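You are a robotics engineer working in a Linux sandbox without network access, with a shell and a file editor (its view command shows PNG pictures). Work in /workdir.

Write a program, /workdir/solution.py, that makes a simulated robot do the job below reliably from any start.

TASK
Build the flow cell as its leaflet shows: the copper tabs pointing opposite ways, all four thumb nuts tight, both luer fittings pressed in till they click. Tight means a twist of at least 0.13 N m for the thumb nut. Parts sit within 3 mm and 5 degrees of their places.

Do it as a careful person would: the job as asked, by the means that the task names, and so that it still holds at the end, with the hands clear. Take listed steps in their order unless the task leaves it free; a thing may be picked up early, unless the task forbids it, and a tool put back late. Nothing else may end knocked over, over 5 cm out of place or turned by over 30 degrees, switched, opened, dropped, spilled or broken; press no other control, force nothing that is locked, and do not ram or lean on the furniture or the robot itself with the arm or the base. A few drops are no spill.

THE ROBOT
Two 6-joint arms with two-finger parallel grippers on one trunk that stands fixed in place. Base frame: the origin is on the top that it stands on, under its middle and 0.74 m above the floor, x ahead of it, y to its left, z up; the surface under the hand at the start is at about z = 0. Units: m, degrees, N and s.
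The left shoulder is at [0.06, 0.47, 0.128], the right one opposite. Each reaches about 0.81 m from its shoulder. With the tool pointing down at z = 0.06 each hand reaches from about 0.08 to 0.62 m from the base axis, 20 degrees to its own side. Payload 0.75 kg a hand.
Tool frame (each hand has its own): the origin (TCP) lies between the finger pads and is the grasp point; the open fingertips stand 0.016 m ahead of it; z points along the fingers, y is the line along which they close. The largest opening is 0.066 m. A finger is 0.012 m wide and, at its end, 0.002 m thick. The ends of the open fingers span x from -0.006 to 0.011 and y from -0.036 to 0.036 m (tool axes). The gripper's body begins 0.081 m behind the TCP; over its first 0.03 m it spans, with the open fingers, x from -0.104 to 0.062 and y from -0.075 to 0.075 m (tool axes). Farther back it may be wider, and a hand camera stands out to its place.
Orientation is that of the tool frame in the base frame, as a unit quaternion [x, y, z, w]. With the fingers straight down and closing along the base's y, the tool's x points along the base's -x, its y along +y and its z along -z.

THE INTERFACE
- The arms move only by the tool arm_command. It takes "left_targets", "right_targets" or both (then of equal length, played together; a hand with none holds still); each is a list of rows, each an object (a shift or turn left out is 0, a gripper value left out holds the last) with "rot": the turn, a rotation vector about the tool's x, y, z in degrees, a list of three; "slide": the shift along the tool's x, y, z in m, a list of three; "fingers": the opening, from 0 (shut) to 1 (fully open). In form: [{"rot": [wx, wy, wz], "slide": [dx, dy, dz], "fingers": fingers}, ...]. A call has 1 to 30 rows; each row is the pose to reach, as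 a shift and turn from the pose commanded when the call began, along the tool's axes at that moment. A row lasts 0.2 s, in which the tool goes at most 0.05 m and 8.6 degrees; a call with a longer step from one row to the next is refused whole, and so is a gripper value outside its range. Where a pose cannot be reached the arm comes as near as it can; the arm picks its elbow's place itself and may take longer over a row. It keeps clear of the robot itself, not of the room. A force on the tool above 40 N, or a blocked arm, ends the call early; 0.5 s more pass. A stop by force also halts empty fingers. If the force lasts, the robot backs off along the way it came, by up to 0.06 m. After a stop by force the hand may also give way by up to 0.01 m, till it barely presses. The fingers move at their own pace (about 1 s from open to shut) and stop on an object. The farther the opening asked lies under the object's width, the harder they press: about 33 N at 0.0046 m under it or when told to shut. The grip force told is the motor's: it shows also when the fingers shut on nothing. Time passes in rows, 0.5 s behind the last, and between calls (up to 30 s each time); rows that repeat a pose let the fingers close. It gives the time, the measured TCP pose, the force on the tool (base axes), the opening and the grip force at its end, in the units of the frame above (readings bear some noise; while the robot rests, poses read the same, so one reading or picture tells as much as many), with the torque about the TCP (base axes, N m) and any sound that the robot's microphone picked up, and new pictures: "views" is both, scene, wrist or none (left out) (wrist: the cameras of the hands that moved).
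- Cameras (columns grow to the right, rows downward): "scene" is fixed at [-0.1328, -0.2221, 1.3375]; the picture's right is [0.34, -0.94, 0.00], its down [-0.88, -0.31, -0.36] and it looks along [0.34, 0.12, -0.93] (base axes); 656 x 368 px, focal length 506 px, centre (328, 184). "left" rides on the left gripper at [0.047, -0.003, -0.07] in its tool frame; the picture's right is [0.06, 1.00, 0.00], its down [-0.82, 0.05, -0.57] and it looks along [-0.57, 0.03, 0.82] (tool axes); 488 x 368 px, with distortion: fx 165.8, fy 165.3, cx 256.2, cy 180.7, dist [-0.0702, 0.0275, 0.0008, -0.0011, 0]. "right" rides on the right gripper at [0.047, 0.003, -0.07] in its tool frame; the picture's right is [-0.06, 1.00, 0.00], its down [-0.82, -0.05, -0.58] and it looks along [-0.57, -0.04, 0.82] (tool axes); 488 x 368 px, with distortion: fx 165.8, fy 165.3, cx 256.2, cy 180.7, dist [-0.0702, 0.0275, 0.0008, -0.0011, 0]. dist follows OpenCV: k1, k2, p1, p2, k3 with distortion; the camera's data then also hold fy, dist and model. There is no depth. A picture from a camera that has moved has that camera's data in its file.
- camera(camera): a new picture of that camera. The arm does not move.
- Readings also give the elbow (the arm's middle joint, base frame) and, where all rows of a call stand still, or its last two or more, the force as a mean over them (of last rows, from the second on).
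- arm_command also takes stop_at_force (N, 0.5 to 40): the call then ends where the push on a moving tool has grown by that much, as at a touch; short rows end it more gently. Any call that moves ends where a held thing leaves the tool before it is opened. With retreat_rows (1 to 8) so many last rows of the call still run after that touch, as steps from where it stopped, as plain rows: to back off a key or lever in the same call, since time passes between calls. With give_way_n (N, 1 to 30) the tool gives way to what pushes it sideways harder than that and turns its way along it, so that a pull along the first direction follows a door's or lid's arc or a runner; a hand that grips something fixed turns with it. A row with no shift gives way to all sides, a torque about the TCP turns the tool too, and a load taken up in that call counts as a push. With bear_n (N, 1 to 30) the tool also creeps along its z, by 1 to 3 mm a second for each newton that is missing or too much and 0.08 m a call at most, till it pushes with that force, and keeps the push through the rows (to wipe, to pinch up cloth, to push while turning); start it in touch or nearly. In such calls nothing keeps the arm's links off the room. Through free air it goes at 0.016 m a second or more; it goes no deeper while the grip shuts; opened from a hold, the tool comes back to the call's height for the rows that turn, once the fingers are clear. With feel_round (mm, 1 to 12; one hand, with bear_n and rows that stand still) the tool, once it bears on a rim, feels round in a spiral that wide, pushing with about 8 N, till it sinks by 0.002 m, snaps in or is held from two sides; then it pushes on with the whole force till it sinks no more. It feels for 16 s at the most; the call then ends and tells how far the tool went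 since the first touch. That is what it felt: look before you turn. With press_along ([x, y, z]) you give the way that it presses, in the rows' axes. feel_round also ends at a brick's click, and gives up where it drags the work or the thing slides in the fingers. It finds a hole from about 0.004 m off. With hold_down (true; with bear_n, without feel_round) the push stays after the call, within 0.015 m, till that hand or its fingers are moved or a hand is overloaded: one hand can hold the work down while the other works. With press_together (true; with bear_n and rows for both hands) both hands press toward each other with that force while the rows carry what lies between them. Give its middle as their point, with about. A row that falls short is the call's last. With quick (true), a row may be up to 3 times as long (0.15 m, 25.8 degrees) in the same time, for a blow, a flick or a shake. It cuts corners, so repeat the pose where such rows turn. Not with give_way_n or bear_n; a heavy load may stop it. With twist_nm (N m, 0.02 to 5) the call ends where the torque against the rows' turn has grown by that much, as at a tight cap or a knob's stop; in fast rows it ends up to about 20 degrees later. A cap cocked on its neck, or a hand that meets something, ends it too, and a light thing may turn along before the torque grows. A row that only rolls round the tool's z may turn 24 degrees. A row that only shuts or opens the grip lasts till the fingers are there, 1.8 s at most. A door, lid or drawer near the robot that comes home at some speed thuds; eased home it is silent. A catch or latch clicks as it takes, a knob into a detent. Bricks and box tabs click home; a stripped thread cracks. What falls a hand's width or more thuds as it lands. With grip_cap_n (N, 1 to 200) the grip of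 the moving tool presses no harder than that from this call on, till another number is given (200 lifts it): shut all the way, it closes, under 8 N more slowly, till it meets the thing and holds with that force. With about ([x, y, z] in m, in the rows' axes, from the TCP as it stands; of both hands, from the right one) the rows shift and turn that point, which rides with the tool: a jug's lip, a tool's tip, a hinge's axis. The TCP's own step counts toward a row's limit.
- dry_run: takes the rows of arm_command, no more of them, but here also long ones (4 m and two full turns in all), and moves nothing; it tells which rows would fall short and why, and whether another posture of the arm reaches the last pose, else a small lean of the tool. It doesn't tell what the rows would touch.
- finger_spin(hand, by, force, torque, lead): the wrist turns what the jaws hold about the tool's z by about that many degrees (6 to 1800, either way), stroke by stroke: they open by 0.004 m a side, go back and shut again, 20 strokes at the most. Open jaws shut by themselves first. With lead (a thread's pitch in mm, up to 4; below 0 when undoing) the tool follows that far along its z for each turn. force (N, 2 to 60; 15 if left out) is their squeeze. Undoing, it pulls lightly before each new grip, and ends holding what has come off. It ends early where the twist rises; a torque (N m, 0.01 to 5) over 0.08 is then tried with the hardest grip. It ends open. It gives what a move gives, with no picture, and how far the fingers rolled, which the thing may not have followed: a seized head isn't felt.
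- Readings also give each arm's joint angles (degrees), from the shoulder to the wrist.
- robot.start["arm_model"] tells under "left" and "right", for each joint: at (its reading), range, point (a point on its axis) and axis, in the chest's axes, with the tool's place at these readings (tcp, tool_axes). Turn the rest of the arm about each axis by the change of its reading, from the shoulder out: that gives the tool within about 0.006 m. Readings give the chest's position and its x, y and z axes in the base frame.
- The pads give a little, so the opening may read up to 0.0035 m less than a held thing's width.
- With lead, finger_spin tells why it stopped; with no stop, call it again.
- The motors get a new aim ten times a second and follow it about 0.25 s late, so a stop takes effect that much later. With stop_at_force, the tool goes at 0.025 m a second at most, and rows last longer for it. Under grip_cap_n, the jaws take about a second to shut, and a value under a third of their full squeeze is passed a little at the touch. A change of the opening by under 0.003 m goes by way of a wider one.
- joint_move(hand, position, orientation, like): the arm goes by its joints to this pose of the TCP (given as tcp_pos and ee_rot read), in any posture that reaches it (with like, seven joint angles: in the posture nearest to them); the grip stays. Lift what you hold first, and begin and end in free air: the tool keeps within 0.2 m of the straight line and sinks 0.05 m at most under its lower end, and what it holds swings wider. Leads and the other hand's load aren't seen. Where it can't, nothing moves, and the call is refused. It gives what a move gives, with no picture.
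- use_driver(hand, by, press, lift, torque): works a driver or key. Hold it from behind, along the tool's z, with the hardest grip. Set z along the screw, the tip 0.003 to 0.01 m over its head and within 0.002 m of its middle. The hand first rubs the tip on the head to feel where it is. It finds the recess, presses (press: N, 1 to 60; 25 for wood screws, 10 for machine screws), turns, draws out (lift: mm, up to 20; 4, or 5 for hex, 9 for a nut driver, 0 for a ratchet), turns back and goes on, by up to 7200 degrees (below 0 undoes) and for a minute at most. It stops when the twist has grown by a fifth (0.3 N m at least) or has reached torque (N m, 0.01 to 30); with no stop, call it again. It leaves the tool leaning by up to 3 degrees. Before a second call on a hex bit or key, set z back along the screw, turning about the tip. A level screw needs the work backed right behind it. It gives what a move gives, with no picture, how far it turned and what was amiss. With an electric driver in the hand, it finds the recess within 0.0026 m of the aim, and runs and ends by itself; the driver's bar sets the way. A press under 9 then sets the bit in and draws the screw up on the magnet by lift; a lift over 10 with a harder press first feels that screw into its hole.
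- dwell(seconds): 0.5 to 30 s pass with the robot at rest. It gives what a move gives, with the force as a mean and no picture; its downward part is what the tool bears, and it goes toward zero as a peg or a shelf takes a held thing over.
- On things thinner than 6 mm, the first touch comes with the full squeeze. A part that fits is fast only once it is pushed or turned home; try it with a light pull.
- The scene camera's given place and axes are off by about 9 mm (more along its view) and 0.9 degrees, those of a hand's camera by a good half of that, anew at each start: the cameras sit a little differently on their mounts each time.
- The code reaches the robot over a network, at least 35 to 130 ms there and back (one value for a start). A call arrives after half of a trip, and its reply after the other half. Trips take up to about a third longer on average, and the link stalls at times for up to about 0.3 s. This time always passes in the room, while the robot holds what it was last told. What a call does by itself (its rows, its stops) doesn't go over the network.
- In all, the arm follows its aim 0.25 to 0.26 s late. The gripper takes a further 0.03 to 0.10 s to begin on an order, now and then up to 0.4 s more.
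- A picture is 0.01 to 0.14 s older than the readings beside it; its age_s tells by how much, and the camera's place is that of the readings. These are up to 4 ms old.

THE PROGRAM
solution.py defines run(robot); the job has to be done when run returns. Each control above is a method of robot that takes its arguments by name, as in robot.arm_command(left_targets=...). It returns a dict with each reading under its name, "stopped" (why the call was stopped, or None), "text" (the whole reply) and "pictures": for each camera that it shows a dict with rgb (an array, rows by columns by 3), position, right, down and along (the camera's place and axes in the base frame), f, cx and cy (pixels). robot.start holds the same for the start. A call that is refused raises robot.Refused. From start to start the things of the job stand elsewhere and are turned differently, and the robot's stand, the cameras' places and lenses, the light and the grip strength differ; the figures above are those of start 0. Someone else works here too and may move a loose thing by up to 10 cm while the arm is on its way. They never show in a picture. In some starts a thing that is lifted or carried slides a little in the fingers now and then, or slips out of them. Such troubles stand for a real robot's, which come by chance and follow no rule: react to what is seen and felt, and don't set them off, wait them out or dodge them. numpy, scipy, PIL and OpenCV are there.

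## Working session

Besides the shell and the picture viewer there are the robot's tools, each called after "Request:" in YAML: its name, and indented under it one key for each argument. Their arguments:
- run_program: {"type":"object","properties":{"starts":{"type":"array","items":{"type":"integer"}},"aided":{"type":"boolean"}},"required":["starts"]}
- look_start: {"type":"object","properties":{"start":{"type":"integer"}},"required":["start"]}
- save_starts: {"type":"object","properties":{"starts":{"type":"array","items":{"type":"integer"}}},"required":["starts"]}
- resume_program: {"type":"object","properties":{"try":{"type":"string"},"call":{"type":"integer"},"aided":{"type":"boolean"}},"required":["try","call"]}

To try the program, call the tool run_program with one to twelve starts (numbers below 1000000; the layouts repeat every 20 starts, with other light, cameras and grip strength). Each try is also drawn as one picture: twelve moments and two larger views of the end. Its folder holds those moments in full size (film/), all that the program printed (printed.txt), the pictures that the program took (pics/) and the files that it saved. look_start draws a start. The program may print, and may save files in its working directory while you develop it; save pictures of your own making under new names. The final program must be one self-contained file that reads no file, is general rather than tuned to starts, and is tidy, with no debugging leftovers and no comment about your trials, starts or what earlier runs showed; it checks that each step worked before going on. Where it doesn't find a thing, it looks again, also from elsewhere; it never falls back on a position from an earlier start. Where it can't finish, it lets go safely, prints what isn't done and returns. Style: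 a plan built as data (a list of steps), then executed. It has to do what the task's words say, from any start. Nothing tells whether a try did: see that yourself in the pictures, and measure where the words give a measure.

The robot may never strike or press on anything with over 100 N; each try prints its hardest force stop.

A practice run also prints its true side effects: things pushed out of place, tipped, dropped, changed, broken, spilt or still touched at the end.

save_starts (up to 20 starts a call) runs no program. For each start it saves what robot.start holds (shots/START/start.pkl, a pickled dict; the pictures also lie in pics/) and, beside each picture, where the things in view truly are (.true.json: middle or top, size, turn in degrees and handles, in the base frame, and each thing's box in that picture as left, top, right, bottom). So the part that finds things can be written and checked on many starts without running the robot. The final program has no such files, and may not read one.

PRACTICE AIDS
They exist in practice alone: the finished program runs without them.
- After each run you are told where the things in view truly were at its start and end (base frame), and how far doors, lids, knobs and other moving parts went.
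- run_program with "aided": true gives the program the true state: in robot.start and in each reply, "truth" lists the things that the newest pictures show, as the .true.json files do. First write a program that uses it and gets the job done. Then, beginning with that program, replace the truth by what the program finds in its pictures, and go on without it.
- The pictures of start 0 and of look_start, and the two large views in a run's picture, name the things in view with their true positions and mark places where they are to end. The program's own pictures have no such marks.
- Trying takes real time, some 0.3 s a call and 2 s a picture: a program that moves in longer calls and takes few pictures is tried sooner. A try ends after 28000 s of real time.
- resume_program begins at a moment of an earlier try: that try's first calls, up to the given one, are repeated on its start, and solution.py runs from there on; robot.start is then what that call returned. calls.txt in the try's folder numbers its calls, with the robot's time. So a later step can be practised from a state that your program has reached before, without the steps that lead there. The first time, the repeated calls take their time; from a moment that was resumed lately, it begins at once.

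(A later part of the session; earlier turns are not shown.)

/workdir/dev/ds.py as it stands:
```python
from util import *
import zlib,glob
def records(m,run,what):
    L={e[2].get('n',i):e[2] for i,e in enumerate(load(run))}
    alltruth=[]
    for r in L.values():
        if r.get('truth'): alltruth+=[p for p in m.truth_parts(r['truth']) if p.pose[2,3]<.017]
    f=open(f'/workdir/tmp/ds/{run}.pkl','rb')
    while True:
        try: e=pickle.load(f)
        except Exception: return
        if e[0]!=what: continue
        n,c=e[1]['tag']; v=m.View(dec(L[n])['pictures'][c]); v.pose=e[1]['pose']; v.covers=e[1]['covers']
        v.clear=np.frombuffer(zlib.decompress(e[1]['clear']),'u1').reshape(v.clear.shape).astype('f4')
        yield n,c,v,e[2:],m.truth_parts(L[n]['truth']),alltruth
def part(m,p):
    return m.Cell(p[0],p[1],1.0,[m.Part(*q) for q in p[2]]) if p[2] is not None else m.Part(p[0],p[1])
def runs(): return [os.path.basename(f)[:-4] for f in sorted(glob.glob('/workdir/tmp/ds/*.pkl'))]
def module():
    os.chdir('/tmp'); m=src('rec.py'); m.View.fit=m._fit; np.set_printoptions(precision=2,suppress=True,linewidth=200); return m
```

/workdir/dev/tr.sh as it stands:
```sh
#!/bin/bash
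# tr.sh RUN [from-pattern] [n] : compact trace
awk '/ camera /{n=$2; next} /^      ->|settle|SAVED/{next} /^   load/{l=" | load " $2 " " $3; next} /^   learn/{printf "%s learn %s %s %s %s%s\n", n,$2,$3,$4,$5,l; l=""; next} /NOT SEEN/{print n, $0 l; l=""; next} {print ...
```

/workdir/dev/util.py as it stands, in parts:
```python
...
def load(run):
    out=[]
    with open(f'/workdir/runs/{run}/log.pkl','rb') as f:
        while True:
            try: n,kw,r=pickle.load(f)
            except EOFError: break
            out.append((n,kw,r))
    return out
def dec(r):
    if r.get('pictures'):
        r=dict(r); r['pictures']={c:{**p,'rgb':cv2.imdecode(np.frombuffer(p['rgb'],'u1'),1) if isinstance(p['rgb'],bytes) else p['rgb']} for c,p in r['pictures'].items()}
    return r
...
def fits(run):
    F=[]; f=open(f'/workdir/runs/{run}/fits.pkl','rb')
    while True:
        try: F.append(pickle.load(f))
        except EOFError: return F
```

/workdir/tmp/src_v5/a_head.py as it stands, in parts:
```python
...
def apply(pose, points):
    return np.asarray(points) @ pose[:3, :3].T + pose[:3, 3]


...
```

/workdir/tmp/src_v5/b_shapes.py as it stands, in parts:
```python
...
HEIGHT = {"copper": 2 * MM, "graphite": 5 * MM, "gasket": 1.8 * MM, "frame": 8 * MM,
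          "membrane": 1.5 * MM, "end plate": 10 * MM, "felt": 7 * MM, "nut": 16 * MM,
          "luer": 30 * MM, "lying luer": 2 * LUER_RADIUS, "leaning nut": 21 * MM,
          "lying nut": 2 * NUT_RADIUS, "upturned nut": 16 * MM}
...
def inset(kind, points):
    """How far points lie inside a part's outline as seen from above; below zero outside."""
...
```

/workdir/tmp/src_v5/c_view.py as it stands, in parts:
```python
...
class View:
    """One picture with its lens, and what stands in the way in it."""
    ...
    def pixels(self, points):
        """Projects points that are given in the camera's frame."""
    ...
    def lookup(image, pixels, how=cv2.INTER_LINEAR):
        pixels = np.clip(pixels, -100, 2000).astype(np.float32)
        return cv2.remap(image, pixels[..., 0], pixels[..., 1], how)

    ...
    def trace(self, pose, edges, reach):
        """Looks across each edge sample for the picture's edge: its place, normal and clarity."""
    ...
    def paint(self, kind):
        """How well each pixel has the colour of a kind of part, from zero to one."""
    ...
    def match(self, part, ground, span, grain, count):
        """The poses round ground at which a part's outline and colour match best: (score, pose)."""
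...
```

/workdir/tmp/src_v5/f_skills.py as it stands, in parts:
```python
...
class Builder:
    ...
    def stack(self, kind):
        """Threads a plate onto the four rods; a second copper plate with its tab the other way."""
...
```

```bash
cd /workdir; for s in 218 213; do echo == $s; grep -E "STEP tighten|   tighten|straddle|TROUBLE" runs/030_start$s/trace.txt | tr -s ' ' | grep -v straddle | cut -c1-170; done
```

```text
== 218
STEP tighten 0 attempt 0 call 651
 tighten 0 8 [ 7 10 10 10 9 12 16 11 17 9 4 3 15 17 18 19 19 15] 3.1 0.0198
 tighten 0 8 [18 19 18] 2.8 0.0193
 tighten 0 9 [22 19 14 6] 2.8 0.0201
 tighten 0 8 [15 12 16 11] 2.7 0.0195
STEP tighten 1 attempt 0 call 737
 tighten 1 9 [ 3 12 6 11 7 10 14 15 16 15 17 15 16 6] 2.6 0.0197
 tighten 1 7 [ 8 20 26 19 26] 2.1 0.0198
STEP tighten 2 attempt 0 call 785
 tighten 2 9 [ 6 5 6 8 8 8 11 12 1 14 11 10 10 9 16 13 18 16 17 19 11 7 6 8 16 22 5 15 8] 2.7 0.0192
 tighten 2 8 [17 10 11] 2.6 0.0193
 tighten 2 9 [15 13 12 8] 2.4 0.0199
 tighten 2 6 [21 19 11 13] 2.9 0.0194
STEP tighten 3 attempt 0 call 888
 tighten 3 8 [ 9 9 9 10 15 15 19 16 18 18 9] 2.7 0.0194
 tighten 3 9 [10 11 1 12] 2.4 0.0195
 tighten 3 9 [16 7 4 18 22 24] 1.8 0.0195
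 tighten 3 8 [20 17 16 11 8 20 18 15 10 4 16 21 20] 1.6 0.0198
STEP tighten 0 attempt 0 call 979
 tighten 0 10 [ 3 2 3 5 17 17 12] 2.5 0.02
 tighten 0 8 [18 15 7] 2.5 0.0202
 tighten 0 10 [18 16 19] 3.2 0.0196
 tighten 0 11 [15 15 10] 2.8 0.0201
TROUBLE tighten 0 the nut isn't tight yet
STEP tighten 0 attempt 1 call 1055
 tighten 0 9 [21 13 13] 2.6 0.0195
 tighten 0 9 [15 16 9] 2.8 0.0199
 tighten 0 8 [15 12 13] 2.9 0.0189
 tighten 0 9 [18 14 10] 2.6 0.0202
TROUBLE tighten 0 the nut isn't tight yet
STEP tighten 0 attempt 2 call 1127
 tighten 0 9 [19 14 10] 3.0 0.0195
 tighten 0 8 [16 13 15] 2.9 0.0193
 tighten 0 11 [15 12 10] 2.4 0.0191
 tighten 0 8 [18 11 8] 2.8 0.0198
TROUBLE tighten 0 the nut isn't tight yet
STEP tighten 0 attempt 3 call 1199
 tighten 0 9 [20 12 10] 2.9 0.0194
 tighten 0 8 [22 15 11] 2.7 0.02
 tighten 0 8 [23 15 10] 3.1 0.02
 tighten 0 8 [21 1 10] 2.4 0.0193
TROUBLE tighten 0 the nut isn't tight yet
STEP tighten 0 attempt 4 call 1269
 tighten 0 8 [21 18 9] 3.1 0.0196
 tighten 0 8 [19 14 19] 2.6 0.0194
 tighten 0 9 [18 1 10] 2.9 0.0189
 tighten 0 8 [16 15 11] 2.8 0.0199
STEP tighten 1 attempt 0 call 1339
 tighten 1 9 [-1 15 6 5 6 14 12 4] 2.8 0.0197
 tighten 1 7 [27 17 11 10 9 25 21] 2.3 0.0199
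 tighten 1 9 [15 17 0] 2.4 0.0199
 tighten 1 10 [16 16 13 5 7 16 21 11 7 6 20 14 11 8 8 21 17 9] 2.5 0.0198
STEP tighten 2 attempt 0 call 1432
 tighten 2 10 [17 12 2] 3.1 0.0194
 tighten 2 8 [18 19 13] 2.9 0.0201
 tighten 2 7 [21 20 10] 2.5 0.0198
 tighten 2 9 [18 17 13] 2.3 0.0198
STEP tighten 3 attempt 0 call 1505
 tighten 3 10 [ 3 14 15 13 1] 3.2 0.0194
 tighten 3 8 [ 3 10 18] 2.5 0.0198
 tighten 3 8 [ 4 9 18 17] 2.4 0.0198
 tighten 3 8 [ 8 9 16 18 17] 2.5 0.0197
TROUBLE tighten 3 the nut isn't tight yet
STEP tighten 3 attempt 1 call 1583
 tighten 3 9 [11 3 5 22 14 5 4 10 20 16 9 10 3 13 15 11 6 0 9 16 19 8] 2.6 0.0196
 tighten 3 8 [15 2 5] 3.0 0.0197
 tighten 3 9 [16 1 5] 3.1 0.0193
 tighten 3 10 [19 12 6 5 14 20 14 12 3 12 17 12 5 4 8 19 15 16] 2.5 0.0195
== 213
STEP tighten 0 attempt 0 call 645
 tighten 0 6 [ 6 4 9 6 14 14 16 16 16 18 14 7 1 15 17 12 15 2 13 17 19 1 4] 2.5 0.0195
 tighten 0 5 [17 5 10] 3.3 0.0196
 tighten 0 8 [17 12 2 3] 2.8 0.0198
 tighten 0 8 [12 12 4 2] 2.4 0.0196
STEP tighten 1 attempt 0 call 737
 tighten 1 6 [ 7 14 12 15 18 21 19 12 8 1 12 16 10 11 6 11 19 18 9] 2.6 0.0196
 tighten 1 6 [ 7 21 14 5] 2.7 0.0197
 tighten 1 6 [ 2 16 19] 2.8 0.0199
 tighten 1 6 [ 4 17 19 11 13] 2.6 0.02
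STEP tighten 2 attempt 0 call 827
 tighten 2 5 [10 9 14 19 21 18 6] 2.9 0.0198
 tighten 2 6 [16 11 6] 2.6 0.0199
TROUBLE tighten 2 the fingers didn't get round the nut
STEP tighten 2 attempt 1 call 876
 tighten 2 7 [15 -3 7 12] 3.1 0.0188
 tighten 2 6 [16 14 10] 2.7 0.0199
 tighten 2 5 [17 10 6 8 15 19 16 13 7 12] 2.4 0.0194
 tighten 2 7 [16 13 4] 2.4 0.0197
TROUBLE tighten 2 the nut isn't tight yet
STEP tighten 2 attempt 2 call 959
 tighten 2 8 [14 20 15] 5.4 0.02
 tighten 2 7 [17 20 16 8 10] 3.3 0.019
 tighten 2 7 [ 9 23 15] 2.5 0.0201
STEP tighten 3 attempt 0 call 1016
 tighten 3 8 [15 12 13 17 17 -1 10] 3.2 0.019
 tighten 3 7 [13 6 12 15] 3.0 0.0197
 tighten 3 8 [ 9 12 4 16] 2.5 0.0199
 tighten 3 9 [10 6 2 9 19] 2.6 0.0198
TROUBLE tighten 3 the nut isn't tight yet
STEP tighten 3 attempt 1 call 1098
 tighten 3 7 [13 5 -4 11 23 16 11 -1 11 16 14 13 4 5 21 15 13] 2.7 0.0202
 tighten 3 7 [15 -1 5] 2.8 0.0193
 tighten 3 7 [17 10 5] 3.1 0.0197
 tighten 3 7 [16 13 10 0] 3.0 0.0199
STEP tighten 0 attempt 0 call 1183
 tighten 0 6 [14 21 23] 1.2 0.0196
STEP tighten 1 attempt 0 call 1203
 tighten 1 6 [ 9 12 14 23 21] 1.3 0.0195
 tighten 1 6 [21 17 12 18] 2.5 0.0194
 tighten 1 6 [21 15 15 7] 2.7 0.0194
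 tighten 1 6 [11 22 17] 2.8 0.0202
STEP tighten 2 attempt 0 call 1280
 tighten 2 8 [ 3 19 14 5 6] 3.2 0.0191
 tighten 2 6 [ 5 14 19] 2.4 0.0198
 tighten 2 6 [ 4 14 20 18] 2.6 0.02
 tighten 2 7 [ 5 9 16 15 7 6] 3.2 0.0191
STEP tighten 3 attempt 0 call 1359
 tighten 3 7 [17 20 15 16 8 1 17 17 11 5 -1 12 13 12 7 11 5 19 21 5 14] 2.9 0.0194
 tighten 3 7 [ 1 9 15] 2.7 0.0197
 tighten 3 4 [ 6 10 17 22 17 11 12 20 20] 2.6 0.0197
 tighten 3 7 [ 2 9 11 3 20] 3.1 0.019
```

```bash
cd /workdir; for r in runs/030*; do echo $r $(grep -m3 "width" $r/trace.txt | awk '{print $3}' | xargs) n=$(grep -c "   tighten" $r/trace.txt) $(grep straddle $r/trace.txt | awk '{print substr($2,1,1)}' | sort | uniq -c | xargs); done
```

```text
runs/030_start205 30.7 31.2 31.9 n=11 1 l 14 r
runs/030_start206 22.5 22.7 22.7 n=26 1 l 29 r
runs/030_start207 33.0 32.8 33.0 n=17 22 r
runs/030_start211 32.1 33.6 33.2 n=0
runs/030_start212 32.6 32.8 33.1 n=20 24 r
runs/030_start213 19.6 19.5 20.1 n=38 2 l 41 r
runs/030_start214 31.9 31.1 32.6 n=19 23 r
runs/030_start215 32.9 33.0 32.8 n=14 18 r
runs/030_start216 26.3 27.0 26.6 n=25 31 r
runs/030_start217 20.8 21.4 20.8 n=25 29 r
runs/030_start218 21.1 21.0 21.8 n=50 1 l 53 r
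runs/030_start219 24.6 24.8 25.0 n=21 1 l 24 r
```

```bash
cd /workdir; cat > dev/t31.py <<'E'
import re,sys,glob,numpy as np
for r in sys.argv[1:]:
    L=open(f'/workdir/runs/{r}/trace.txt').read().split('\n')
    cell=None; seq={}; last=None; step=None
    for l in L:
        if l.startswith('STEP'): step=l.split()[1]
        m=re.match(r'\s+truth (cell base|thumb nut) \[(.*?)\] (\S+)',l)
        if m:
            if m[1]=='cell base': cell=float(m[3])
            else: last=(float(m[3]),m[2].split(',')[2])
        m=re.match(r'\s+straddle (\w+) (\d)',l)
        if m and step=='tighten' and last: seq.setdefault(int(m[2]),[]).append([last[0],None,last[1]]); cur=seq[int(m[2])][-1]; last=None
        m=re.match(r'\s+tighten \d \d+ \[(.*)\]',l)
        if m: cur[1]=[int(x) for x in m[1].split()]
    print(r)
    for k,v in seq.items():
        y=np.degrees(np.unwrap(np.radians([a[0] for a in v])))
        print('  ',k,v[-1][2],' '.join(f"{y[0]-b:.0f}:({len(a[1] or [])}|{max(a[1] or [0])})" for a,b in zip(v,y))[:190])
E
python3 dev/t31.py 030_start{207,212,215,216,206,217,218,213}
```

```text
030_start207
   0  0.077 0:(11|23) 66:(3|31) 80:(4|36)
   1  0.077 0:(9|22) 50:(4|32) 50:(4|27)
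   2  0.076 0:(12|22) 63:(6|23) 85:(3|28) 96:(3|24) 97:(5|33) 105:(3|23) 106:(3|32)
   3  0.077 0:(9|22) 53:(6|25) 88:(3|25) 105:(4|31)
030_start212
030_start215
   0  0.077 0:(13|26) 60:(4|23) 61:(7|27) 86:(3|26)
   1  0.077 0:(3|21) 17:(9|31) 51:(6|30)
   2  0.077 0:(6|23) 30:(3|25) 41:(6|29) 59:(3|31)
   3  0.077 0:(8|25) 35:(4|28) 39:(3|26)
030_start216
   0  0.082 0:(5|26)
030_start206
   0  0.077 0:(19|23) 90:(7|20) 96:(3|23) 110:(3|25)
   1  0.077 0:(13|22) 68:(4|24) 73:(3|19) 73:(4|33) 72:(3|19) 72:(5|24) 72:(3|15) 72:(3|20)
   2  0.077 0:(19|21) 95:(6|20) 99:(3|20) 100:(5|27)
   3  0.077 0:(15|25) 68:(3|24) 82:(5|23) 88:(3|20) 88:(5|23) 95:(3|17)
030_start217
   0  0.077 0:(15|24) 71:(4|19) 77:(3|24) 81:(10|18) 120:(3|19) 121:(3|25)
   1  0.077 0:(9|21) 47:(6|22) 60:(5|18) 68:(6|22) 88:(6|25) 118:(12|27) 118:(3|25) 118:(4|17)
   2  0.077 0:(18|24) 80:(13|19) 97:(4|17) 99:(15|20) 103:(5|17) 105:(4|19)
   3  0.077 0:(12|27) 58:(5|22) 59:(5|26) 62:(8|28) 95:(4|27)
030_start218
   0  0.077 0:(18|19) 68:(3|19) 70:(4|22) 74:(4|16) 75:(7|17) 98:(3|18) 98:(3|19) 98:(3|15) 98:(3|21) 98:(3|16) 98:(3|15) 98:(3|18) 98:(3|19) 98:(3|16) 98:(3|15) 98:(3|18) 98:(3|20) 98:(3|22) 98:(3|23) 
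   1  0.077 0:(14|17) 60:(5|26) 76:(8|15) 84:(7|27) 84:(3|17) 84:(18|20)
   2  0.077 0:(29|22) 102:(3|17) 103:(4|15) 105:(4|21)
   3  0.077 0:(11|19) 53:(4|12) 54:(6|24) 62:(13|21)
030_start213
   0  0.077 0:(23|19) 51:(3|17) 51:(4|17) 52:(4|12) 56:(3|23)
   1  0.077 0:(19|21) 29:(4|21) 31:(3|19) 31:(5|19) 35:(5|23) 48:(4|21) 56:(4|21) 57:(3|22)
   2  0.077 0:(7|21) 23:(3|16) 24:(0|0) 24:(4|15) 25:(3|16) 25:(10|19) 27:(3|16) 28:(3|20) 32:(5|20) 33:(3|23) 34:(5|19) 35:(3|19) 36:(4|20) 37:(6|16)
   3  0.077 0:(7|17) 17:(4|15) 18:(4|16) 18:(5|19) 19:(17|23) 23:(3|15) 24:(3|17) 24:(4|16) 25:(21|21) 40:(3|15) 41:(9|22) 43:(5|20)
```

```bash
cd /workdir; cat > dev/t32.py <<'E'
import re,sys,glob,numpy as np
for f in sorted(glob.glob('/workdir/runs/02[5-7]*/trace.txt')+glob.glob('/workdir/runs/03*/trace.txt')):
    out=[];cur=None
    for l in open(f):
        if l.startswith('STEP press_in'): cur=[None,0,[]]; out.append(cur)
        if cur is None: continue
        m=re.match(r'CHOICE luer (\w+) \S+ tilt (\d+)',l)
        if m: cur[0]=m[1][0]+m[2]
        if l.startswith('   dip'): cur[1]+=1
        m=re.match(r'\s+press \[(.*)\] (\S+) ?(.*)',l)
        if m: cur[2]=[float(m[1].split()[2]),float(m[2]),m[3][:4]]
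        if l.startswith('TROUBLE'): cur.append('T:'+l.split(' ',3)[3].strip()[-14:])
    if out and any(o[0] and int(o[0][1:])>10 or len(o)>3 for o in out): print(f.split('/')[3],' | '.join(' '.join(map(str,o)) for o in out[:5]))
E
python3 dev/t32.py;  bash dev/tr.sh 030_start216 | awk '/STEP press_in/{p=1} p' | grep -E "STEP|CHOICE|miss|press|truth l" | cut -c1-120
```

```text
025_start41 r0 2 [] | r20 1 []
025_start43 r0 1 [-11.2, 7.2, 'snap'] | r0 0 [] T:w from near by | r0 0 [] T:w from near by | r0 0 [] T:of the fingers | None 0 [] T: is to be seen
026_start63 r0 1 [-9.8, 11.6, 'snap'] | r38 2 [-4.1, 24.9, 'pop'] T:r didn't click | None 8 [] T:er won't go in | r38 2 [-4.2, 26.2, ''] T:r didn't click | None 1 [-5.0, 25.4, ''] T:r didn't click
027_start103 r0 1 [-7.7, 5.5, 'snap'] | r38 0 [] T:rong way round | r38 1 [-11.5, 21.1, ''] T:r didn't click | r38 3 [-8.8, 5.1, 'snap']
027_start65 r10 1 [-8.0, 7.4, 'snap'] | r20 2 [-8.1, 5.6, 'snap']
027_start68 r0 2 [] T:r didn't click | None 1 [] T:r didn't click | r0 1 [] | r10 2 [-6.3, 7.1, 'snap']
027_start70 r0 1 [-7.7, 24.0, ''] T:r didn't click | None 1 [-7.8, 8.5, 'snap'] | r10 1 [-8.2, 7.6, 'snap']
027_start75 r0 1 [] T:r didn't click | None 1 [-6.4, 7.3, 'snap'] | r0 1 [-9.7, 6.7, 'snap']
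030_start205 r10 1 [-8.0, 9.2, 'snap'] | r20 8 [] T:er won't go in | None 1 [-8.3, 2.5, 'snap']
030_start206 r20 1 [] | l35 1 [-7.7, 7.3, 'snap']
030_start214 r10 1 [-8.4, 14.8, 'snap'] | r35 1 [-6.3, 24.3, ''] T:r didn't click | None 1 [-6.6, 28.5, ''] T:r didn't click | r38 0 [] T:the lying luer | r38 0 [] T:the lying luer
030_start216 r0 1 [-14.1, 22.3, ''] T:r didn't click | None 1 [-9.7, 24.0, ''] T:r didn't click | r0 1 [-7.9, 6.9, 'snap'] | l20 1 [-8.0, 5.3, 'snap']
030_start217 r0 1 [-10.4, 7.5, 'snap'] | r20 0 [] T:ld of the luer | r20 0 [] T:ld of the luer | r20 0 [] T:ld of the luer | r20 0 [] T:ld of the luer
STEP press_in luer attempt 0 call 1158
CHOICE luer right 0.08 tilt 0 [ 319.9 -431.7 0. -0. 0. ] call 1161
CHOICE luer right 0.09 tilt 0 [ 304.8 -419. 0. -0. 0. ] call 1165
 miss [-0.7 -0.1 -1. 0.5 0.1 0.1] [-0.3, 1.4, 2.7]
 miss [ 0.4 -0.3 -8.3 0.3 -0.1 -0.2] [1.4, 3.8, 2.0]
 press [ 1. -0.3 -9.6 0.3 -0.3 -0.2] 4.8 
 press [ 1. -0.3 -9.6 0.2 -0.3 -0. ] 8.9 
 press [ 1.1 -0.4 -9.6 0.1 -0.3 -0. ] 9.7 
 press [ 1.3 -0.4 -9.6 -0. -0.6 -0. ] 11.6 
 press [ 1.3 -0.4 -9.6 -0.1 -0.6 -0. ] 12.1 
 press [ 1.4 -0.5 -9.7 -0.2 -0.7 -0. ] 14.0 
 press [ 1.4 -0.5 -9.8 -0.3 -0.8 -0. ] 14.6 
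 press [ 1.6 -0.5 -9.9 -0.3 -0.9 -0. ] 14.3 
 press [ 1.7 -0.6 -10.2 -0.3 -0.9 -0. ] 17.5 
 press [ 2. -0.4 -10.9 -0.4 -1. -0.1] 16.8 
 press [ 2.9 -0.6 -12.7 -0.6 -1.2 -0.1] 17.7 
 press [ 2.8 -0.6 -14. -0.6 -1.2 0. ] 17.6 
 press [ 2.9 -0.5 -14.1 -0.7 -1.4 0. ] 20.8 
 press [ 2.9 -0.6 -14.1 -0.7 -1.4 0. ] 22.3 
TROUBLE press_in luer the luer didn't click
STEP press_in luer attempt 1 call 1199
 miss [ 0.1 0.6 0.8 -0.3 0. 0.2] [-0.9, 0.5, 2.4]
 miss [ 0.4 0.3 -5.1 -0.2 -0.1 -0. ] [0.5, 0.6, 2.2]
 press [ 0.6 0.3 -7.3 -0.2 -0.1 -0. ] 2.9 
 press [ 0.5 0.4 -8.9 -0.3 -0.3 -0. ] 4.9 
 press [ 0.9 0.3 -9.5 -0.3 -0.3 -0. ] 5.9 
 press [ 0.9 0.2 -9.5 -0.3 -0.3 -0. ] 8.0 
 press [ 1.1 0. -9.5 -0.3 -0.4 -0. ] 11.1 
 press [ 1.2 -0.2 -9.4 -0.5 -0.6 -0. ] 13.3 
 press [ 1.3 -0.3 -9.4 -0.5 -0.6 -0. ] 14.9 
 press [ 1.3 -0.4 -9.5 -0.6 -0.7 -0. ] 16.2 
 press [ 1.4 -0.5 -9.4 -0.7 -0.9 -0. ] 18.8 
 press [ 1.3 -0.7 -9.7 -0.6 -1.2 -0. ] 17.7 
 press [ 1.3 -0.7 -9.7 -0.5 -1.2 -0.1] 19.2 
 press [ 1.4 -0.7 -9.7 -0.6 -1.4 -0. ] 22.7 
 press [ 1.4 -0.7 -9.7 -0.6 -1.4 -0. ] 24.0 
TROUBLE press_in luer the luer didn't click
STEP press_in luer attempt 2 call 1231
CHOICE luer right 0.09 tilt 0 [ 304. -419.2 1.4 0. 0. ] call 1231
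CHOICE luer right 0.09 tilt 0 [ 302.6 -418.2 0. -0. 0. ] call 1235
 miss [-0.2 -0.9 1.6 -0.3 0.1 -0.1] [0.4, -0.8, 2.7]
 miss [ 0.2 -0.4 -6.7 -0.2 -0.1 0.3] [-0.2, 0.0, 4.2]
 press [-0. 0.1 -7.9 -0.1 0.1 0.3] 6.9 snap
 miss [-0.1 -0. -7.8 -0.2 0.1 0.4] [-0.7, -0.8, 6.9]
 truth luer fitting [0.305, -0.028, 0.076] 73.0 0 [0.061, 0.091]
STEP press_in luer attempt 0 call 1259
CHOICE luer left 0.47 tilt 20 [453.6 61.7 0. -0. 0. ] call 1259
CHOICE luer left 0.47 tilt 20 [448.4 85. 0. -0. 0. ] call 1266
 miss [ 0.1 -0.1 0.1 0. 0. -0. ] [0.3, -3.1, 2.9]
 miss [ 0.6 -0.1 -6.9 0. 0. -0.1] [0.6, -1.6, 3.3]
 press [ 0.2 -0.1 -8. -0.1 0. -0.1] 5.3 snap
 miss [ 2.9 -1. -9.9 1.4 -0.6 -0.1] [-1.3, 1.8, 5.3]
 truth luer fitting [0.305, -0.028, 0.076] 73.0 0 [0.061, 0.091]
 truth luer fitting [0.31, -0.053, 0.076] 24.0 0 [0.061, 0.091]
 truth luer fitting [0.305, -0.028, 0.076] 73.0 0 [0.061, 0.091]
 truth luer fitting [0.31, -0.053, 0.076] 24.0 0 [0.061, 0.091]
```

```bash
cd /workdir; cat > dev/t33.py <<'E'
from util import *
import sys
run,a,b=sys.argv[1],int(sys.argv[2]),int(sys.argv[3])
for name,kw,r in load(run):
    if a<=r.get('n',0)<=b and name!='camera':
        side='left' if 'left_targets' in kw else 'right'
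        lu=[(t['centre'],t['tilt']) for t in (r['truth']['things'] if isinstance(r.get('truth'),dict) else r.get('truth') or []) if 'luer' in t['name'] and t['centre'][2]>0.05]
        print(r['n'],len(kw.get(side+'_targets',[])),np.round(np.array(r[side+'_tcp_pos'])*1000,1),r[side+'_wrist_force'],r.get('heard'),r['stopped'])
    elif a<=r.get('n',0)<=b:
        print(r['n'],'cam',[(t['centre'],t['tilt']) for t in (r['truth']['things'] if isinstance(r.get('truth'),dict) else r.get('truth') or []) if ('luer' in t['name'] or 'end pl' in t['name']) and t['centre'][2]>0.05])
E
cd dev; python3 t33.py 030_start216 1178 1218 | cut -c1-140; python3 t33.py 030_start216 1250 1258 | cut -c1-140
```

```text
1178 2 [307.2 -32.2 111.5] [4.4, 9.1, 0.7] None None
1179 cam [([0.307, -0.041, 0.064], 0), ([0.306, -0.031, 0.099], 1)]
1180 11 [304.9 -30.2 106. ] [-0.4, 0.6, 2.2] None None
1181 11 [307.  -30.9 102.1] [-0.3, 1.4, 2.7] None None
1182 cam [([0.307, -0.041, 0.064], 0), ([0.305, -0.029, 0.089], 0)]
1183 16 [306.8 -30.   90.2] [1.4, 3.8, 2.0] None None
1184 cam [([0.307, -0.041, 0.064], 0), ([0.305, -0.028, 0.077], 0)]
1185 3 [306.7 -29.5  88.8] [1.4, 4.5, 4.8] None None
1186 3 [306.7 -29.5  88.8] [3.1, 5.3, 8.9] None None
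1187 3 [306.7 -29.5  88.8] [1.7, 5.0, 9.7] None None
1188 3 [306.6 -29.4  88.8] [-0.4, 3.1, 11.6] None None
1189 3 [306.6 -29.4  88.8] [1.2, 2.3, 12.1] None None
1190 3 [306.6 -29.4  88.7] [-0.8, 0.8, 14.0] None None
1191 3 [306.6 -29.4  88.6] [-0.6, -0.6, 14.6] None None
1192 3 [306.6 -29.3  88.5] [-2.8, -4.4, 14.3] None None
1193 3 [306.6 -29.2  88.2] [-2.2, -2.6, 17.5] None None
1194 3 [306.4 -29.   87.5] [-2.9, -3.8, 16.8] None None
1195 3 [306.3 -28.2  85.6] [-2.6, -2.9, 17.7] None None
1196 3 [306.3 -28.3  84.3] [-2.4, -2.6, 17.6] None None
1197 3 [306.2 -28.3  84.2] [-1.4, -2.7, 20.8] None None
1198 3 [306.3 -28.3  84.2] [-5.5, -7.1, 22.3] None None
1199 cam [([0.307, -0.041, 0.064], 0), ([0.305, -0.028, 0.076], 0)]
1200 cam [([0.307, -0.041, 0.064], 0), ([0.305, -0.028, 0.076], 0)]
1201 17 [337.6 -31.8 159.1] [-0.8, -1.2, 0.7] pop None
1202 cam [([0.307, -0.041, 0.064], 0), ([0.332, -0.029, 0.151], 2)]
1203 14 [305.6 -30.2 130.4] [5.0, 8.8, 0.9] None None
1204 cam [([0.307, -0.041, 0.064], 0), ([0.304, -0.03, 0.122], 2)]
1205 3 [306.5 -30.8 105.1] [5.3, 8.9, 0.0] None None
1206 cam [([0.307, -0.041, 0.064], 0), ([0.305, -0.03, 0.097], 2)]
1207 11 [306.  -29.6  99.7] [-0.9, 0.5, 2.4] None None
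1208 cam [([0.307, -0.041, 0.064], 0), ([0.305, -0.029, 0.091], 2)]
1209 16 [306.2 -29.2  88.8] [0.5, 0.6, 2.2] None None
1210 cam [([0.307, -0.041, 0.064], 0), ([0.305, -0.029, 0.081], 2)]
1211 3 [306.2 -29.   86.6] [1.2, 0.7, 2.9] None None
1212 3 [306.  -29.2  85. ] [0.7, 2.8, 4.9] None None
1213 3 [306.1 -28.8  84.4] [0.9, 2.6, 5.9] None None
1214 3 [306.2 -28.8  84.4] [-1.5, -1.4, 8.0] None None
1215 3 [306.3 -28.6  84.4] [-2.0, -1.3, 11.1] None None
1216 3 [306.4 -28.5  84.4] [-1.3, 0.8, 13.3] None None
1217 3 [306.5 -28.4  84.4] [-0.7, 0.0, 14.9] None None
1218 3 [306.6 -28.4  84.3] [-1.2, -1.0, 16.2] None None
1250 11 [306.9 -30.1 104.3] [0.4, -0.8, 2.7] None None
1251 cam [([0.307, -0.04, 0.064], 0), ([0.305, -0.028, 0.09], 2)]
1252 16 [306.2 -30.   92.8] [1.0, 0.4, 1.6] None None
1253 4 [306.5 -29.7  91. ] [-0.2, 0.0, 4.2] None None
1254 cam [([0.307, -0.04, 0.064], 0), ([0.305, -0.027, 0.077], 2)]
1255 3 [306.1 -29.9  89.8] [-0.7, -0.8, 6.9] snap None
1256 cam [([0.307, -0.04, 0.064], 0), ([0.305, -0.028, 0.076], 2)]
1257 1 [306.  -29.8  89.8] [1.1, 2.2, -1.0] None None
1258 4 [306.5 -29.9 131.9] [0.3, 1.0, -3.1] None None
```

```bash
cd /workdir/dev; cat > t34.py <<'E'
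from util import *
import sys,collections
for run in sys.argv[1:]:
    L=load(run); c=collections.Counter((name,r.get('heard')) for name,kw,r in L if r.get('heard') or 'heard' in r.get('text',''))
    print(run,dict(c))
print([k for k in L[-1][2]], L[-1][2]['text'][:300])
E
python3 t34.py 030_start216 027_start70 027_start68 027_start75 030_start214 030_start205; cd ..;  bash dev/tr.sh 030_start205 | awk '/STEP press_in/{p++} p>1' | grep -vE "truth|candid" | head -50 | cut -c1-140
```

```text
030_start216 {('arm_command', 'pop'): 1, ('arm_command', 'snap'): 2}
027_start70 {('arm_command', 'pop'): 1, ('arm_command', 'snap'): 2}
027_start68 {('arm_command', 'snap'): 4, ('arm_command', 'pop'): 2}
027_start75 {('arm_command', 'snap'): 3, ('arm_command', 'pop'): 1}
030_start214 {('arm_command', 'snap'): 1}
030_start205 {('arm_command', 'snap'): 2}
['stopped', 'text', 'taken', 'truth', 'pictures', 'n'] taken
STEP press_in luer attempt 0 call 901
CHOICE luer left 0.56 tilt 20 [395.8 2.3 0. -0. 0. ] call 901
 spot luer [395.8 2.3 0. -0. 0. ] [(0.57, [416.0, -6.0, -0.0])]
904 NOT SEEN luer 0.84 1.0
 stance 906 luer [417.6 -7.7 -0.2 -0. 0.1] 0.76 0.24
CHOICE luer right 0.66 tilt 20 [417.6 -7.7 0. -0. 0. ] call 906
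 spot luer [417.6 -7.7 0. -0. 0. ] [(0.61, [418.0, -6.0, -0.0])]
909 learn luer 0.93 1.0 innov
 stance 911 luer [418.1 -4.8 1.3 0. 0.1] 0.96 0.45
CHOICE luer right 0.68 tilt 20 [418.1 -4.8 0. -0. 0. ] call 911
913 learn luer 0.93 1.0 innov
 at grip [ 0.2 0.2 -0.1 0.1 -0.1 0.3] 1.6
 width 0.0116 30.7
 grope 0.7 0.87
923 learn cell 0.98 0.76 innov | load 0.8 0.49
925 learn cell 0.97 0.67 innov | load 0.77 0.48
927 learn end plate 0.77 0.29 | load 0.81 0.49
930 learn end plate 0.76 0.13 | load 0.8 0.51
 miss [-0.4 0. -0.8 0.2 0. -0.3] [-0.4, -1.1, 1.5]
 dip 0 [0. 0.]
932 learn end plate 0.98 0.1 | load 0.79 0.49
 miss [-2.1 -0.3 -0.1 0.3 0.5 -0.1] [-0.4, 3.1, 8.7]
 dip 1 [0.8 0.1]
934 learn end plate 0.84 0.1 | load 0.77 0.49
 miss [-0.5 -0.1 -0.2 0.3 0.5 -0. ] [-0.3, 1.0, 8.7]
 dip 2 [ 1.1 -0.3]
936 learn end plate 0.93 0.1 | load 0.78 0.49
 miss [-1. -0.6 -0.1 0.3 0.4 0.1] [0.5, 3.9, 10.7]
 dip 3 [1.9 0.7]
938 learn end plate 0.94 0.1 | load 0.82 0.49
 miss [ 1.3 -0. -0. 0.3 0.3 -0.1] [-1.1, -4.8, 7.0]
 dip 4 [0.2 0.3]
940 learn end plate 0.94 0.1 | load 0.78 0.49
 miss [-1.4 -0.4 -0.2 0. 0.5 0.2] [-0.3, 2.0, 9.2]
 dip 5 [ 2.2 -0. ]
942 learn end plate 0.99 0.09 | load 0.77 0.49
 miss [ 0.5 -0.7 -0.1 0.2 0.4 -0. ] [0.4, 0.7, 8.6]
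 dip 6 [1.2 1.7]
944 learn end plate 0.83 0.11 | load 0.81 0.49
 miss [-0.4 1.4 -0.1 0.2 0.4 -0.2] [-0.4, 0.3, 8.2]
 dip 7 [ 0.9 -0.6]
 grope 0.75 0.79
946 learn end plate 0.99 0.09 | load 0.75 0.49
 miss [-0.7 -1.1 -0.3 0.4 0.6 -0. ] [-0.5, 2.0, 10.9]
TROUBLE press_in luer the luer won't go in
STEP press_in luer attempt 1 call 947
950 learn cell 0.98 0.76 innov | load 0.77 0.49
952 learn cell 0.97 0.69 innov | load 0.8 0.51
954 learn end plate 0.8 0.21 | load 0.81 0.51
956 learn end plate 0.81 0.12 | load 0.8 0.51
```

```bash
cd /workdir; grep -E "STEP run_down|   stroke|TROUBLE|straddle" runs/030_start216/trace.txt | tr -s ' ' | head -40 | cut -c1-100; echo; bash dev/tr.sh 030_start217 | awk '/STEP inlay/{p++} p==1' | cut -c1-150 | head -30
```

```text
STEP run_down 0 attempt 0 call 361
 straddle right 0 -135 [-0.9 -1.8 -1.9] 179.5
 stroke 0 134 T 0.09 w 0.0196 [-2. 0.2 -2.2]
 stroke 1 134 T 0.07 w 0.0194 [-1.9 0.7 -3.6]
 stroke 2 134 T 0.11 w 0.0193 [-2.8 2.4 -2.5]
TROUBLE run_down 0 the nut isn't down yet
STEP run_down 0 attempt 1 call 383
 straddle right 0 -135 [ 0.9 -0.1 0.2] 179.7
 stroke 0 134 T 0.09 w 0.0192 [-0.3 0.8 -1.6]
 stroke 1 134 T 0.14 w 0.0196 [ 0.5 -1.4 -3.3]
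 stroke 2 134 T 0.11 w 0.0193 [-0.3 0.7 -2.5]
 stroke 3 134 T 0.1 w 0.0194 [ 0.1 -0.3 0.9]
 stroke 4 134 T 0.24 w 0.0197 [-0.7 1.7 -0.4]
 stroke 5 -87 T -0.25 w 0.0195 [ 0.2 0.2 -0.5]
 stroke 6 -134 T -0.19 w 0.0199 [-0.6 0.3 -0.2]
STEP run_down 1 attempt 0 call 443
 straddle right 1 -135 [-0.2 1.1 -0.1] 179.9
 stroke 0 134 T 0.12 w 0.0195 [ 1.5 -1. -0.6]
 stroke 1 134 T 0.06 w 0.0197 [ 1.6 -2.6 -2.7]
 stroke 2 134 T 0.1 w 0.0196 [ 1.7 -2.3 -2.5]
 stroke 3 134 T 0.1 w 0.0195 [ 1.8 -3.1 -2.2]
 stroke 4 134 T 0.11 w 0.0197 [ 1. -3.9 -1.9]
 stroke 5 134 T 0.04 w 0.0195 [ 0.5 -1.2 1.2]
 stroke 6 134 T 0.12 w 0.0195 [ 0.7 -1.4 0.1]
 stroke 7 134 T 0.09 w 0.0196 [ 1. -1.8 -0.6]
TROUBLE run_down 1 the nut isn't down yet
STEP run_down 1 attempt 1 call 487
 straddle right 1 -135 [ 0.6 0.5 -1.7] 179.9
 stroke 0 135 T 0.12 w 0.0196 [ 0.2 -0. -2.3]
 stroke 1 126 T -0.19 w 0.0192 [ 0.1 0.9 -3.2]
 stroke 2 -133 T -0.1 w 0.0199 [-0.6 0.5 -4.3]
STEP run_down 2 attempt 0 call 534
 straddle right 2 -135 [ 0.4 -0.8 -0.6] 179.9
 stroke 0 134 T 0.08 w 0.0196 [-0.9 0.7 -0.3]
 stroke 1 134 T 0.1 w 0.0194 [-0.6 0.2 0.6]
 stroke 2 134 T 0.1 w 0.0193 [-1. 0.6 0.7]
 stroke 3 134 T 0.1 w 0.0194 [-1.1 1.6 3.7]
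 stroke 4 134 T 0.12 w 0.0195 [-1.3 2.2 0.4]
 stroke 5 134 T 0.1 w 0.0195 [-1. 1. -1.2]
 stroke 6 134 T 0.08 w 0.0192 [-1.3 1.7 0.6]

STEP inlay felt attempt 0 call 174
 candidate felt 0.64 [ 463.4 -413.5 15. 94.7 0. ]
CHOICE felt right 0.21 tilt 0 [ 463.4 -413.5 15. 94.7 0. ] call 176
 spot felt [ 463.4 -413.5 15. 94.7 0. ] [(0.67, [428.0, -414.0, 90.0])]
178 learn felt 0.99 1.0 innov
CHOICE felt right 0.2 tilt 0 [ 428. -413. 15. 92.3 0. ] call 178
180 learn felt 0.94 1.0 innov
 pat 0.012 [0.9 0.1 0.5] 16.0
 width 0.0256 21.5
 pinch [ 0.6 0.3 1. 0.1 -0.1 0.2] 3.8
 width 0.0255 21.1
 pinch [ 0.4 0.3 1. 0.2 -0.4 0.2] 2.4
 width 0.0255 21.3
 pinch [ 0.1 0.2 -1.2 -0.2 -0. -0.2] 5.3
 width 0.0255 20.9
 pinch [ 0.4 1.1 1.4 0.1 -0.3 0.2] 4.0
TROUBLE inlay felt the fingers didn't get hold of the felt
 truth: [('cell', [200, -224, 41], -159.0, 0), ('gasket', [385, 74, 16], -100.0, 0), ('graphite', [363, -49, 18], -100.0, 0), ('copper', [355, -545, 1
```

```bash
cd /workdir/dev; sed -n 1,40p util.py; cat > t35.py <<'E'
from ds import *
import re,sys
m=module()
order=["cell","copper","graphite","gasket","frame","membrane","frame","gasket","graphite","copper","end plate"]
res={}
for d in sorted(glob.glob('/workdir/runs/027*')+glob.glob('/workdir/runs/030*')):
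    run=os.path.basename(d); cam=None; checks=[]; new=False
    for l in open(d+'/trace.txt'):
        mm=re.match(r'\s+# (\d+) camera (\w+)',l)
        if mm: cam=(int(mm[1]),mm[2])
        if l.startswith('STEP bed_down') and 'attempt 0' in l: new=True
        if l.startswith('   CHECK') and new: checks.append(cam); new=False
    if not checks: continue
    F={}
    f=open(d+'/fits.pkl','rb')
    while True:
        try: e=pickle.load(f)
        except Exception: break
        if e[0] in checks and e[0] not in F: F[e[0]]=e[2]
    L={e[2].get('n'):e[2] for e in load(run) if e[2].get('n') in [c[0] for c in checks]}
    for i,c in enumerate(checks):
        v=m.View(dec(L[c[0]])['pictures'][c[1]]); k=order[i+1]
        def share(kind,below):
            g=np.stack(np.meshgrid(np.linspace(-42,42,29),np.linspace(-18,18,13)),-1).reshape(-1,2)*1e-3
            g=g[m.inset(kind,g)>2e-3]
            px=v.pixels(m.apply(F[c],np.c_[g,np.full(len(g),m.HEIGHT[k])]))[None]
            return v.lookup(v.paint(kind),px).mean(), v.lookup(v.paint(below),px).mean()
        res.setdefault((k,order[i],'yes'),[]).append(share(k,order[i]))
        if i+2<len(order): res.setdefault((order[i+2],k,'no'),[]).append(share(order[i+2],k))
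for k in sorted(res):
    a=np.array(res[k]); print(k,len(a),'own',a[:,0].min().round(2),a[:,0].max().round(2),'diff',(a[:,0]-a[:,1]).min().round(2),(a[:,0]-a[:,1]).max().round(2))
E
time python3 t35.py; cd ..; grep -h -A3 "pat 0.042" runs/027*/trace.txt runs/030*/trace.txt | grep "pat" | tr -d '[]' | awk '$2==0.042{r=$5} $2==0.012{printf "%.1f ", $5-r}'
```

```text
import pickle,cv2,numpy as np,os,sys
def load(run):
    out=[]
    with open(f'/workdir/runs/{run}/log.pkl','rb') as f:
        while True:
            try: n,kw,r=pickle.load(f)
            except EOFError: break
            out.append((n,kw,r))
    return out
def dec(r):
    if r.get('pictures'):
        r=dict(r); r['pictures']={c:{**p,'rgb':cv2.imdecode(np.frombuffer(p['rgb'],'u1'),1) if isinstance(p['rgb'],bytes) else p['rgb']} for c,p in r['pictures'].items()}
    return r
def src(*names):
    import glob,types
    m=types.ModuleType('sol'); sys.modules['sol']=m
    code=''.join(open(f).read() for f in sorted(glob.glob('/workdir/src/*.py')))+''.join(open('/workdir/dev/'+n).read() for n in names)
    open('/workdir/tmp/sol.py','w').write(code); exec(compile(code,'/workdir/tmp/sol.py','exec'),m.__dict__); return m
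def draw(v,items,S=500,pad=12,gamma=1,box=None):
    U=[v.pixels(E[:,:3]@T[:3,:3].T+T[:3,3]) for T,E in items]
    if box is None:
        A=np.vstack(U); x0,y0=np.maximum(A.min(0)-pad,0).astype(int); x1,y1=(A.max(0)+pad).astype(int)
    else: x0,y0,x1,y1=box
    c=v.rgb[y0:y1,x0:x1]
    if c.size==0: c=v.rgb; x0=y0=0
    c=((c/255.)**gamma*255).astype('u1'); S=S/max(c.shape[:2])
    im=cv2.resize(c,None,fx=S,fy=S,interpolation=cv2.INTER_CUBIC)
    for k,uv in enumerate(U):
        for u in np.clip(uv,-999,999): cv2.circle(im,tuple(np.round(((u-(x0,y0)+.5)*S-.5)*16).astype(int).tolist()),12,[(0,255,0),(0,0,255),(255,0,255),(0,255,255)][k%4],-1,cv2.LINE_AA,4)
    return im
def label(im,t): im=np.ascontiguousarray(im); cv2.putText(im,t,(3,13),0,.45,(255,255,0),1,cv2.LINE_AA); return im
def sheet(ims,out='/workdir/tmp/a.png',cols=3):
    h=max(i.shape[0] for i in ims);w=max(i.shape[1] for i in ims); M=np.zeros((h*((len(ims)+cols-1)//cols),w*min(cols,len(ims)),3),'u1')
    for k,i in enumerate(ims): M[(k//cols)*h:(k//cols)*h+i.shape[0],(k%cols)*w:(k%cols)*w+i.shape[1]]=i
    cv2.imwrite(out,M[...,::-1])
def fits(run):
    F=[]; f=open(f'/workdir/runs/{run}/fits.pkl','rb')
    while True:
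        try: F.append(pickle.load(f))
        except EOFError: return F
('copper', 'cell', 'yes') 24 own 0.0 1.0 diff 0.0 1.0
('copper', 'graphite', 'no') 22 own 0.0 0.0 diff -1.0 -0.84
('copper', 'graphite', 'yes') 22 own 0.89 1.0 diff 0.89 1.0
('end plate', 'copper', 'no') 22 own 0.0 0.42 diff -1.0 -0.47
('end plate', 'copper', 'yes') 21 own 0.83 0.99 diff 0.43 0.97
('frame', 'gasket', 'no') 23 own 0.0 0.0 diff -1.0 -0.65
('frame', 'gasket', 'yes') 23 own 0.78 1.0 diff 0.78 1.0
('frame', 'membrane', 'no') 22 own 0.0 0.01 diff -1.0 -0.94
('frame', 'membrane', 'yes') 22 own 0.94 1.0 diff 0.94 1.0
('gasket', 'frame', 'no') 22 own 0.0 0.0 diff -1.0 -0.94
('gasket', 'frame', 'yes') 22 own 0.88 1.0 diff 0.88 1.0
('gasket', 'graphite', 'no') 23 own 0.0 0.0 diff -1.0 -0.47
('gasket', 'graphite', 'yes') 23 own 0.65 1.0 diff 0.65 1.0
('graphite', 'copper', 'no') 24 own 0.0 0.0 diff -1.0 -0.0
('graphite', 'copper', 'yes') 23 own 0.53 1.0 diff 0.53 1.0
('graphite', 'gasket', 'no') 22 own 0.28 0.33 diff -0.41 -0.27
('graphite', 'gasket', 'yes') 22 own 0.84 1.0 diff 0.84 1.0
('membrane', 'frame', 'no') 23 own 0.0 0.0 diff -0.67 -0.49
('membrane', 'frame', 'yes') 22 own 0.97 1.0 diff 0.97 1.0
-0.4 -0.4 -0.8 -0.7 -0.5 -0.6 -0.7 -0.8 -0.7 -0.8 -0.8 -0.5 -0.9 -0.8 -0.7 -0.7 -0.5 -0.9 -1.0 -0.7 -0.7 
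real	0m31.724s
user	0m29.206s
sys	0m1.839s
```

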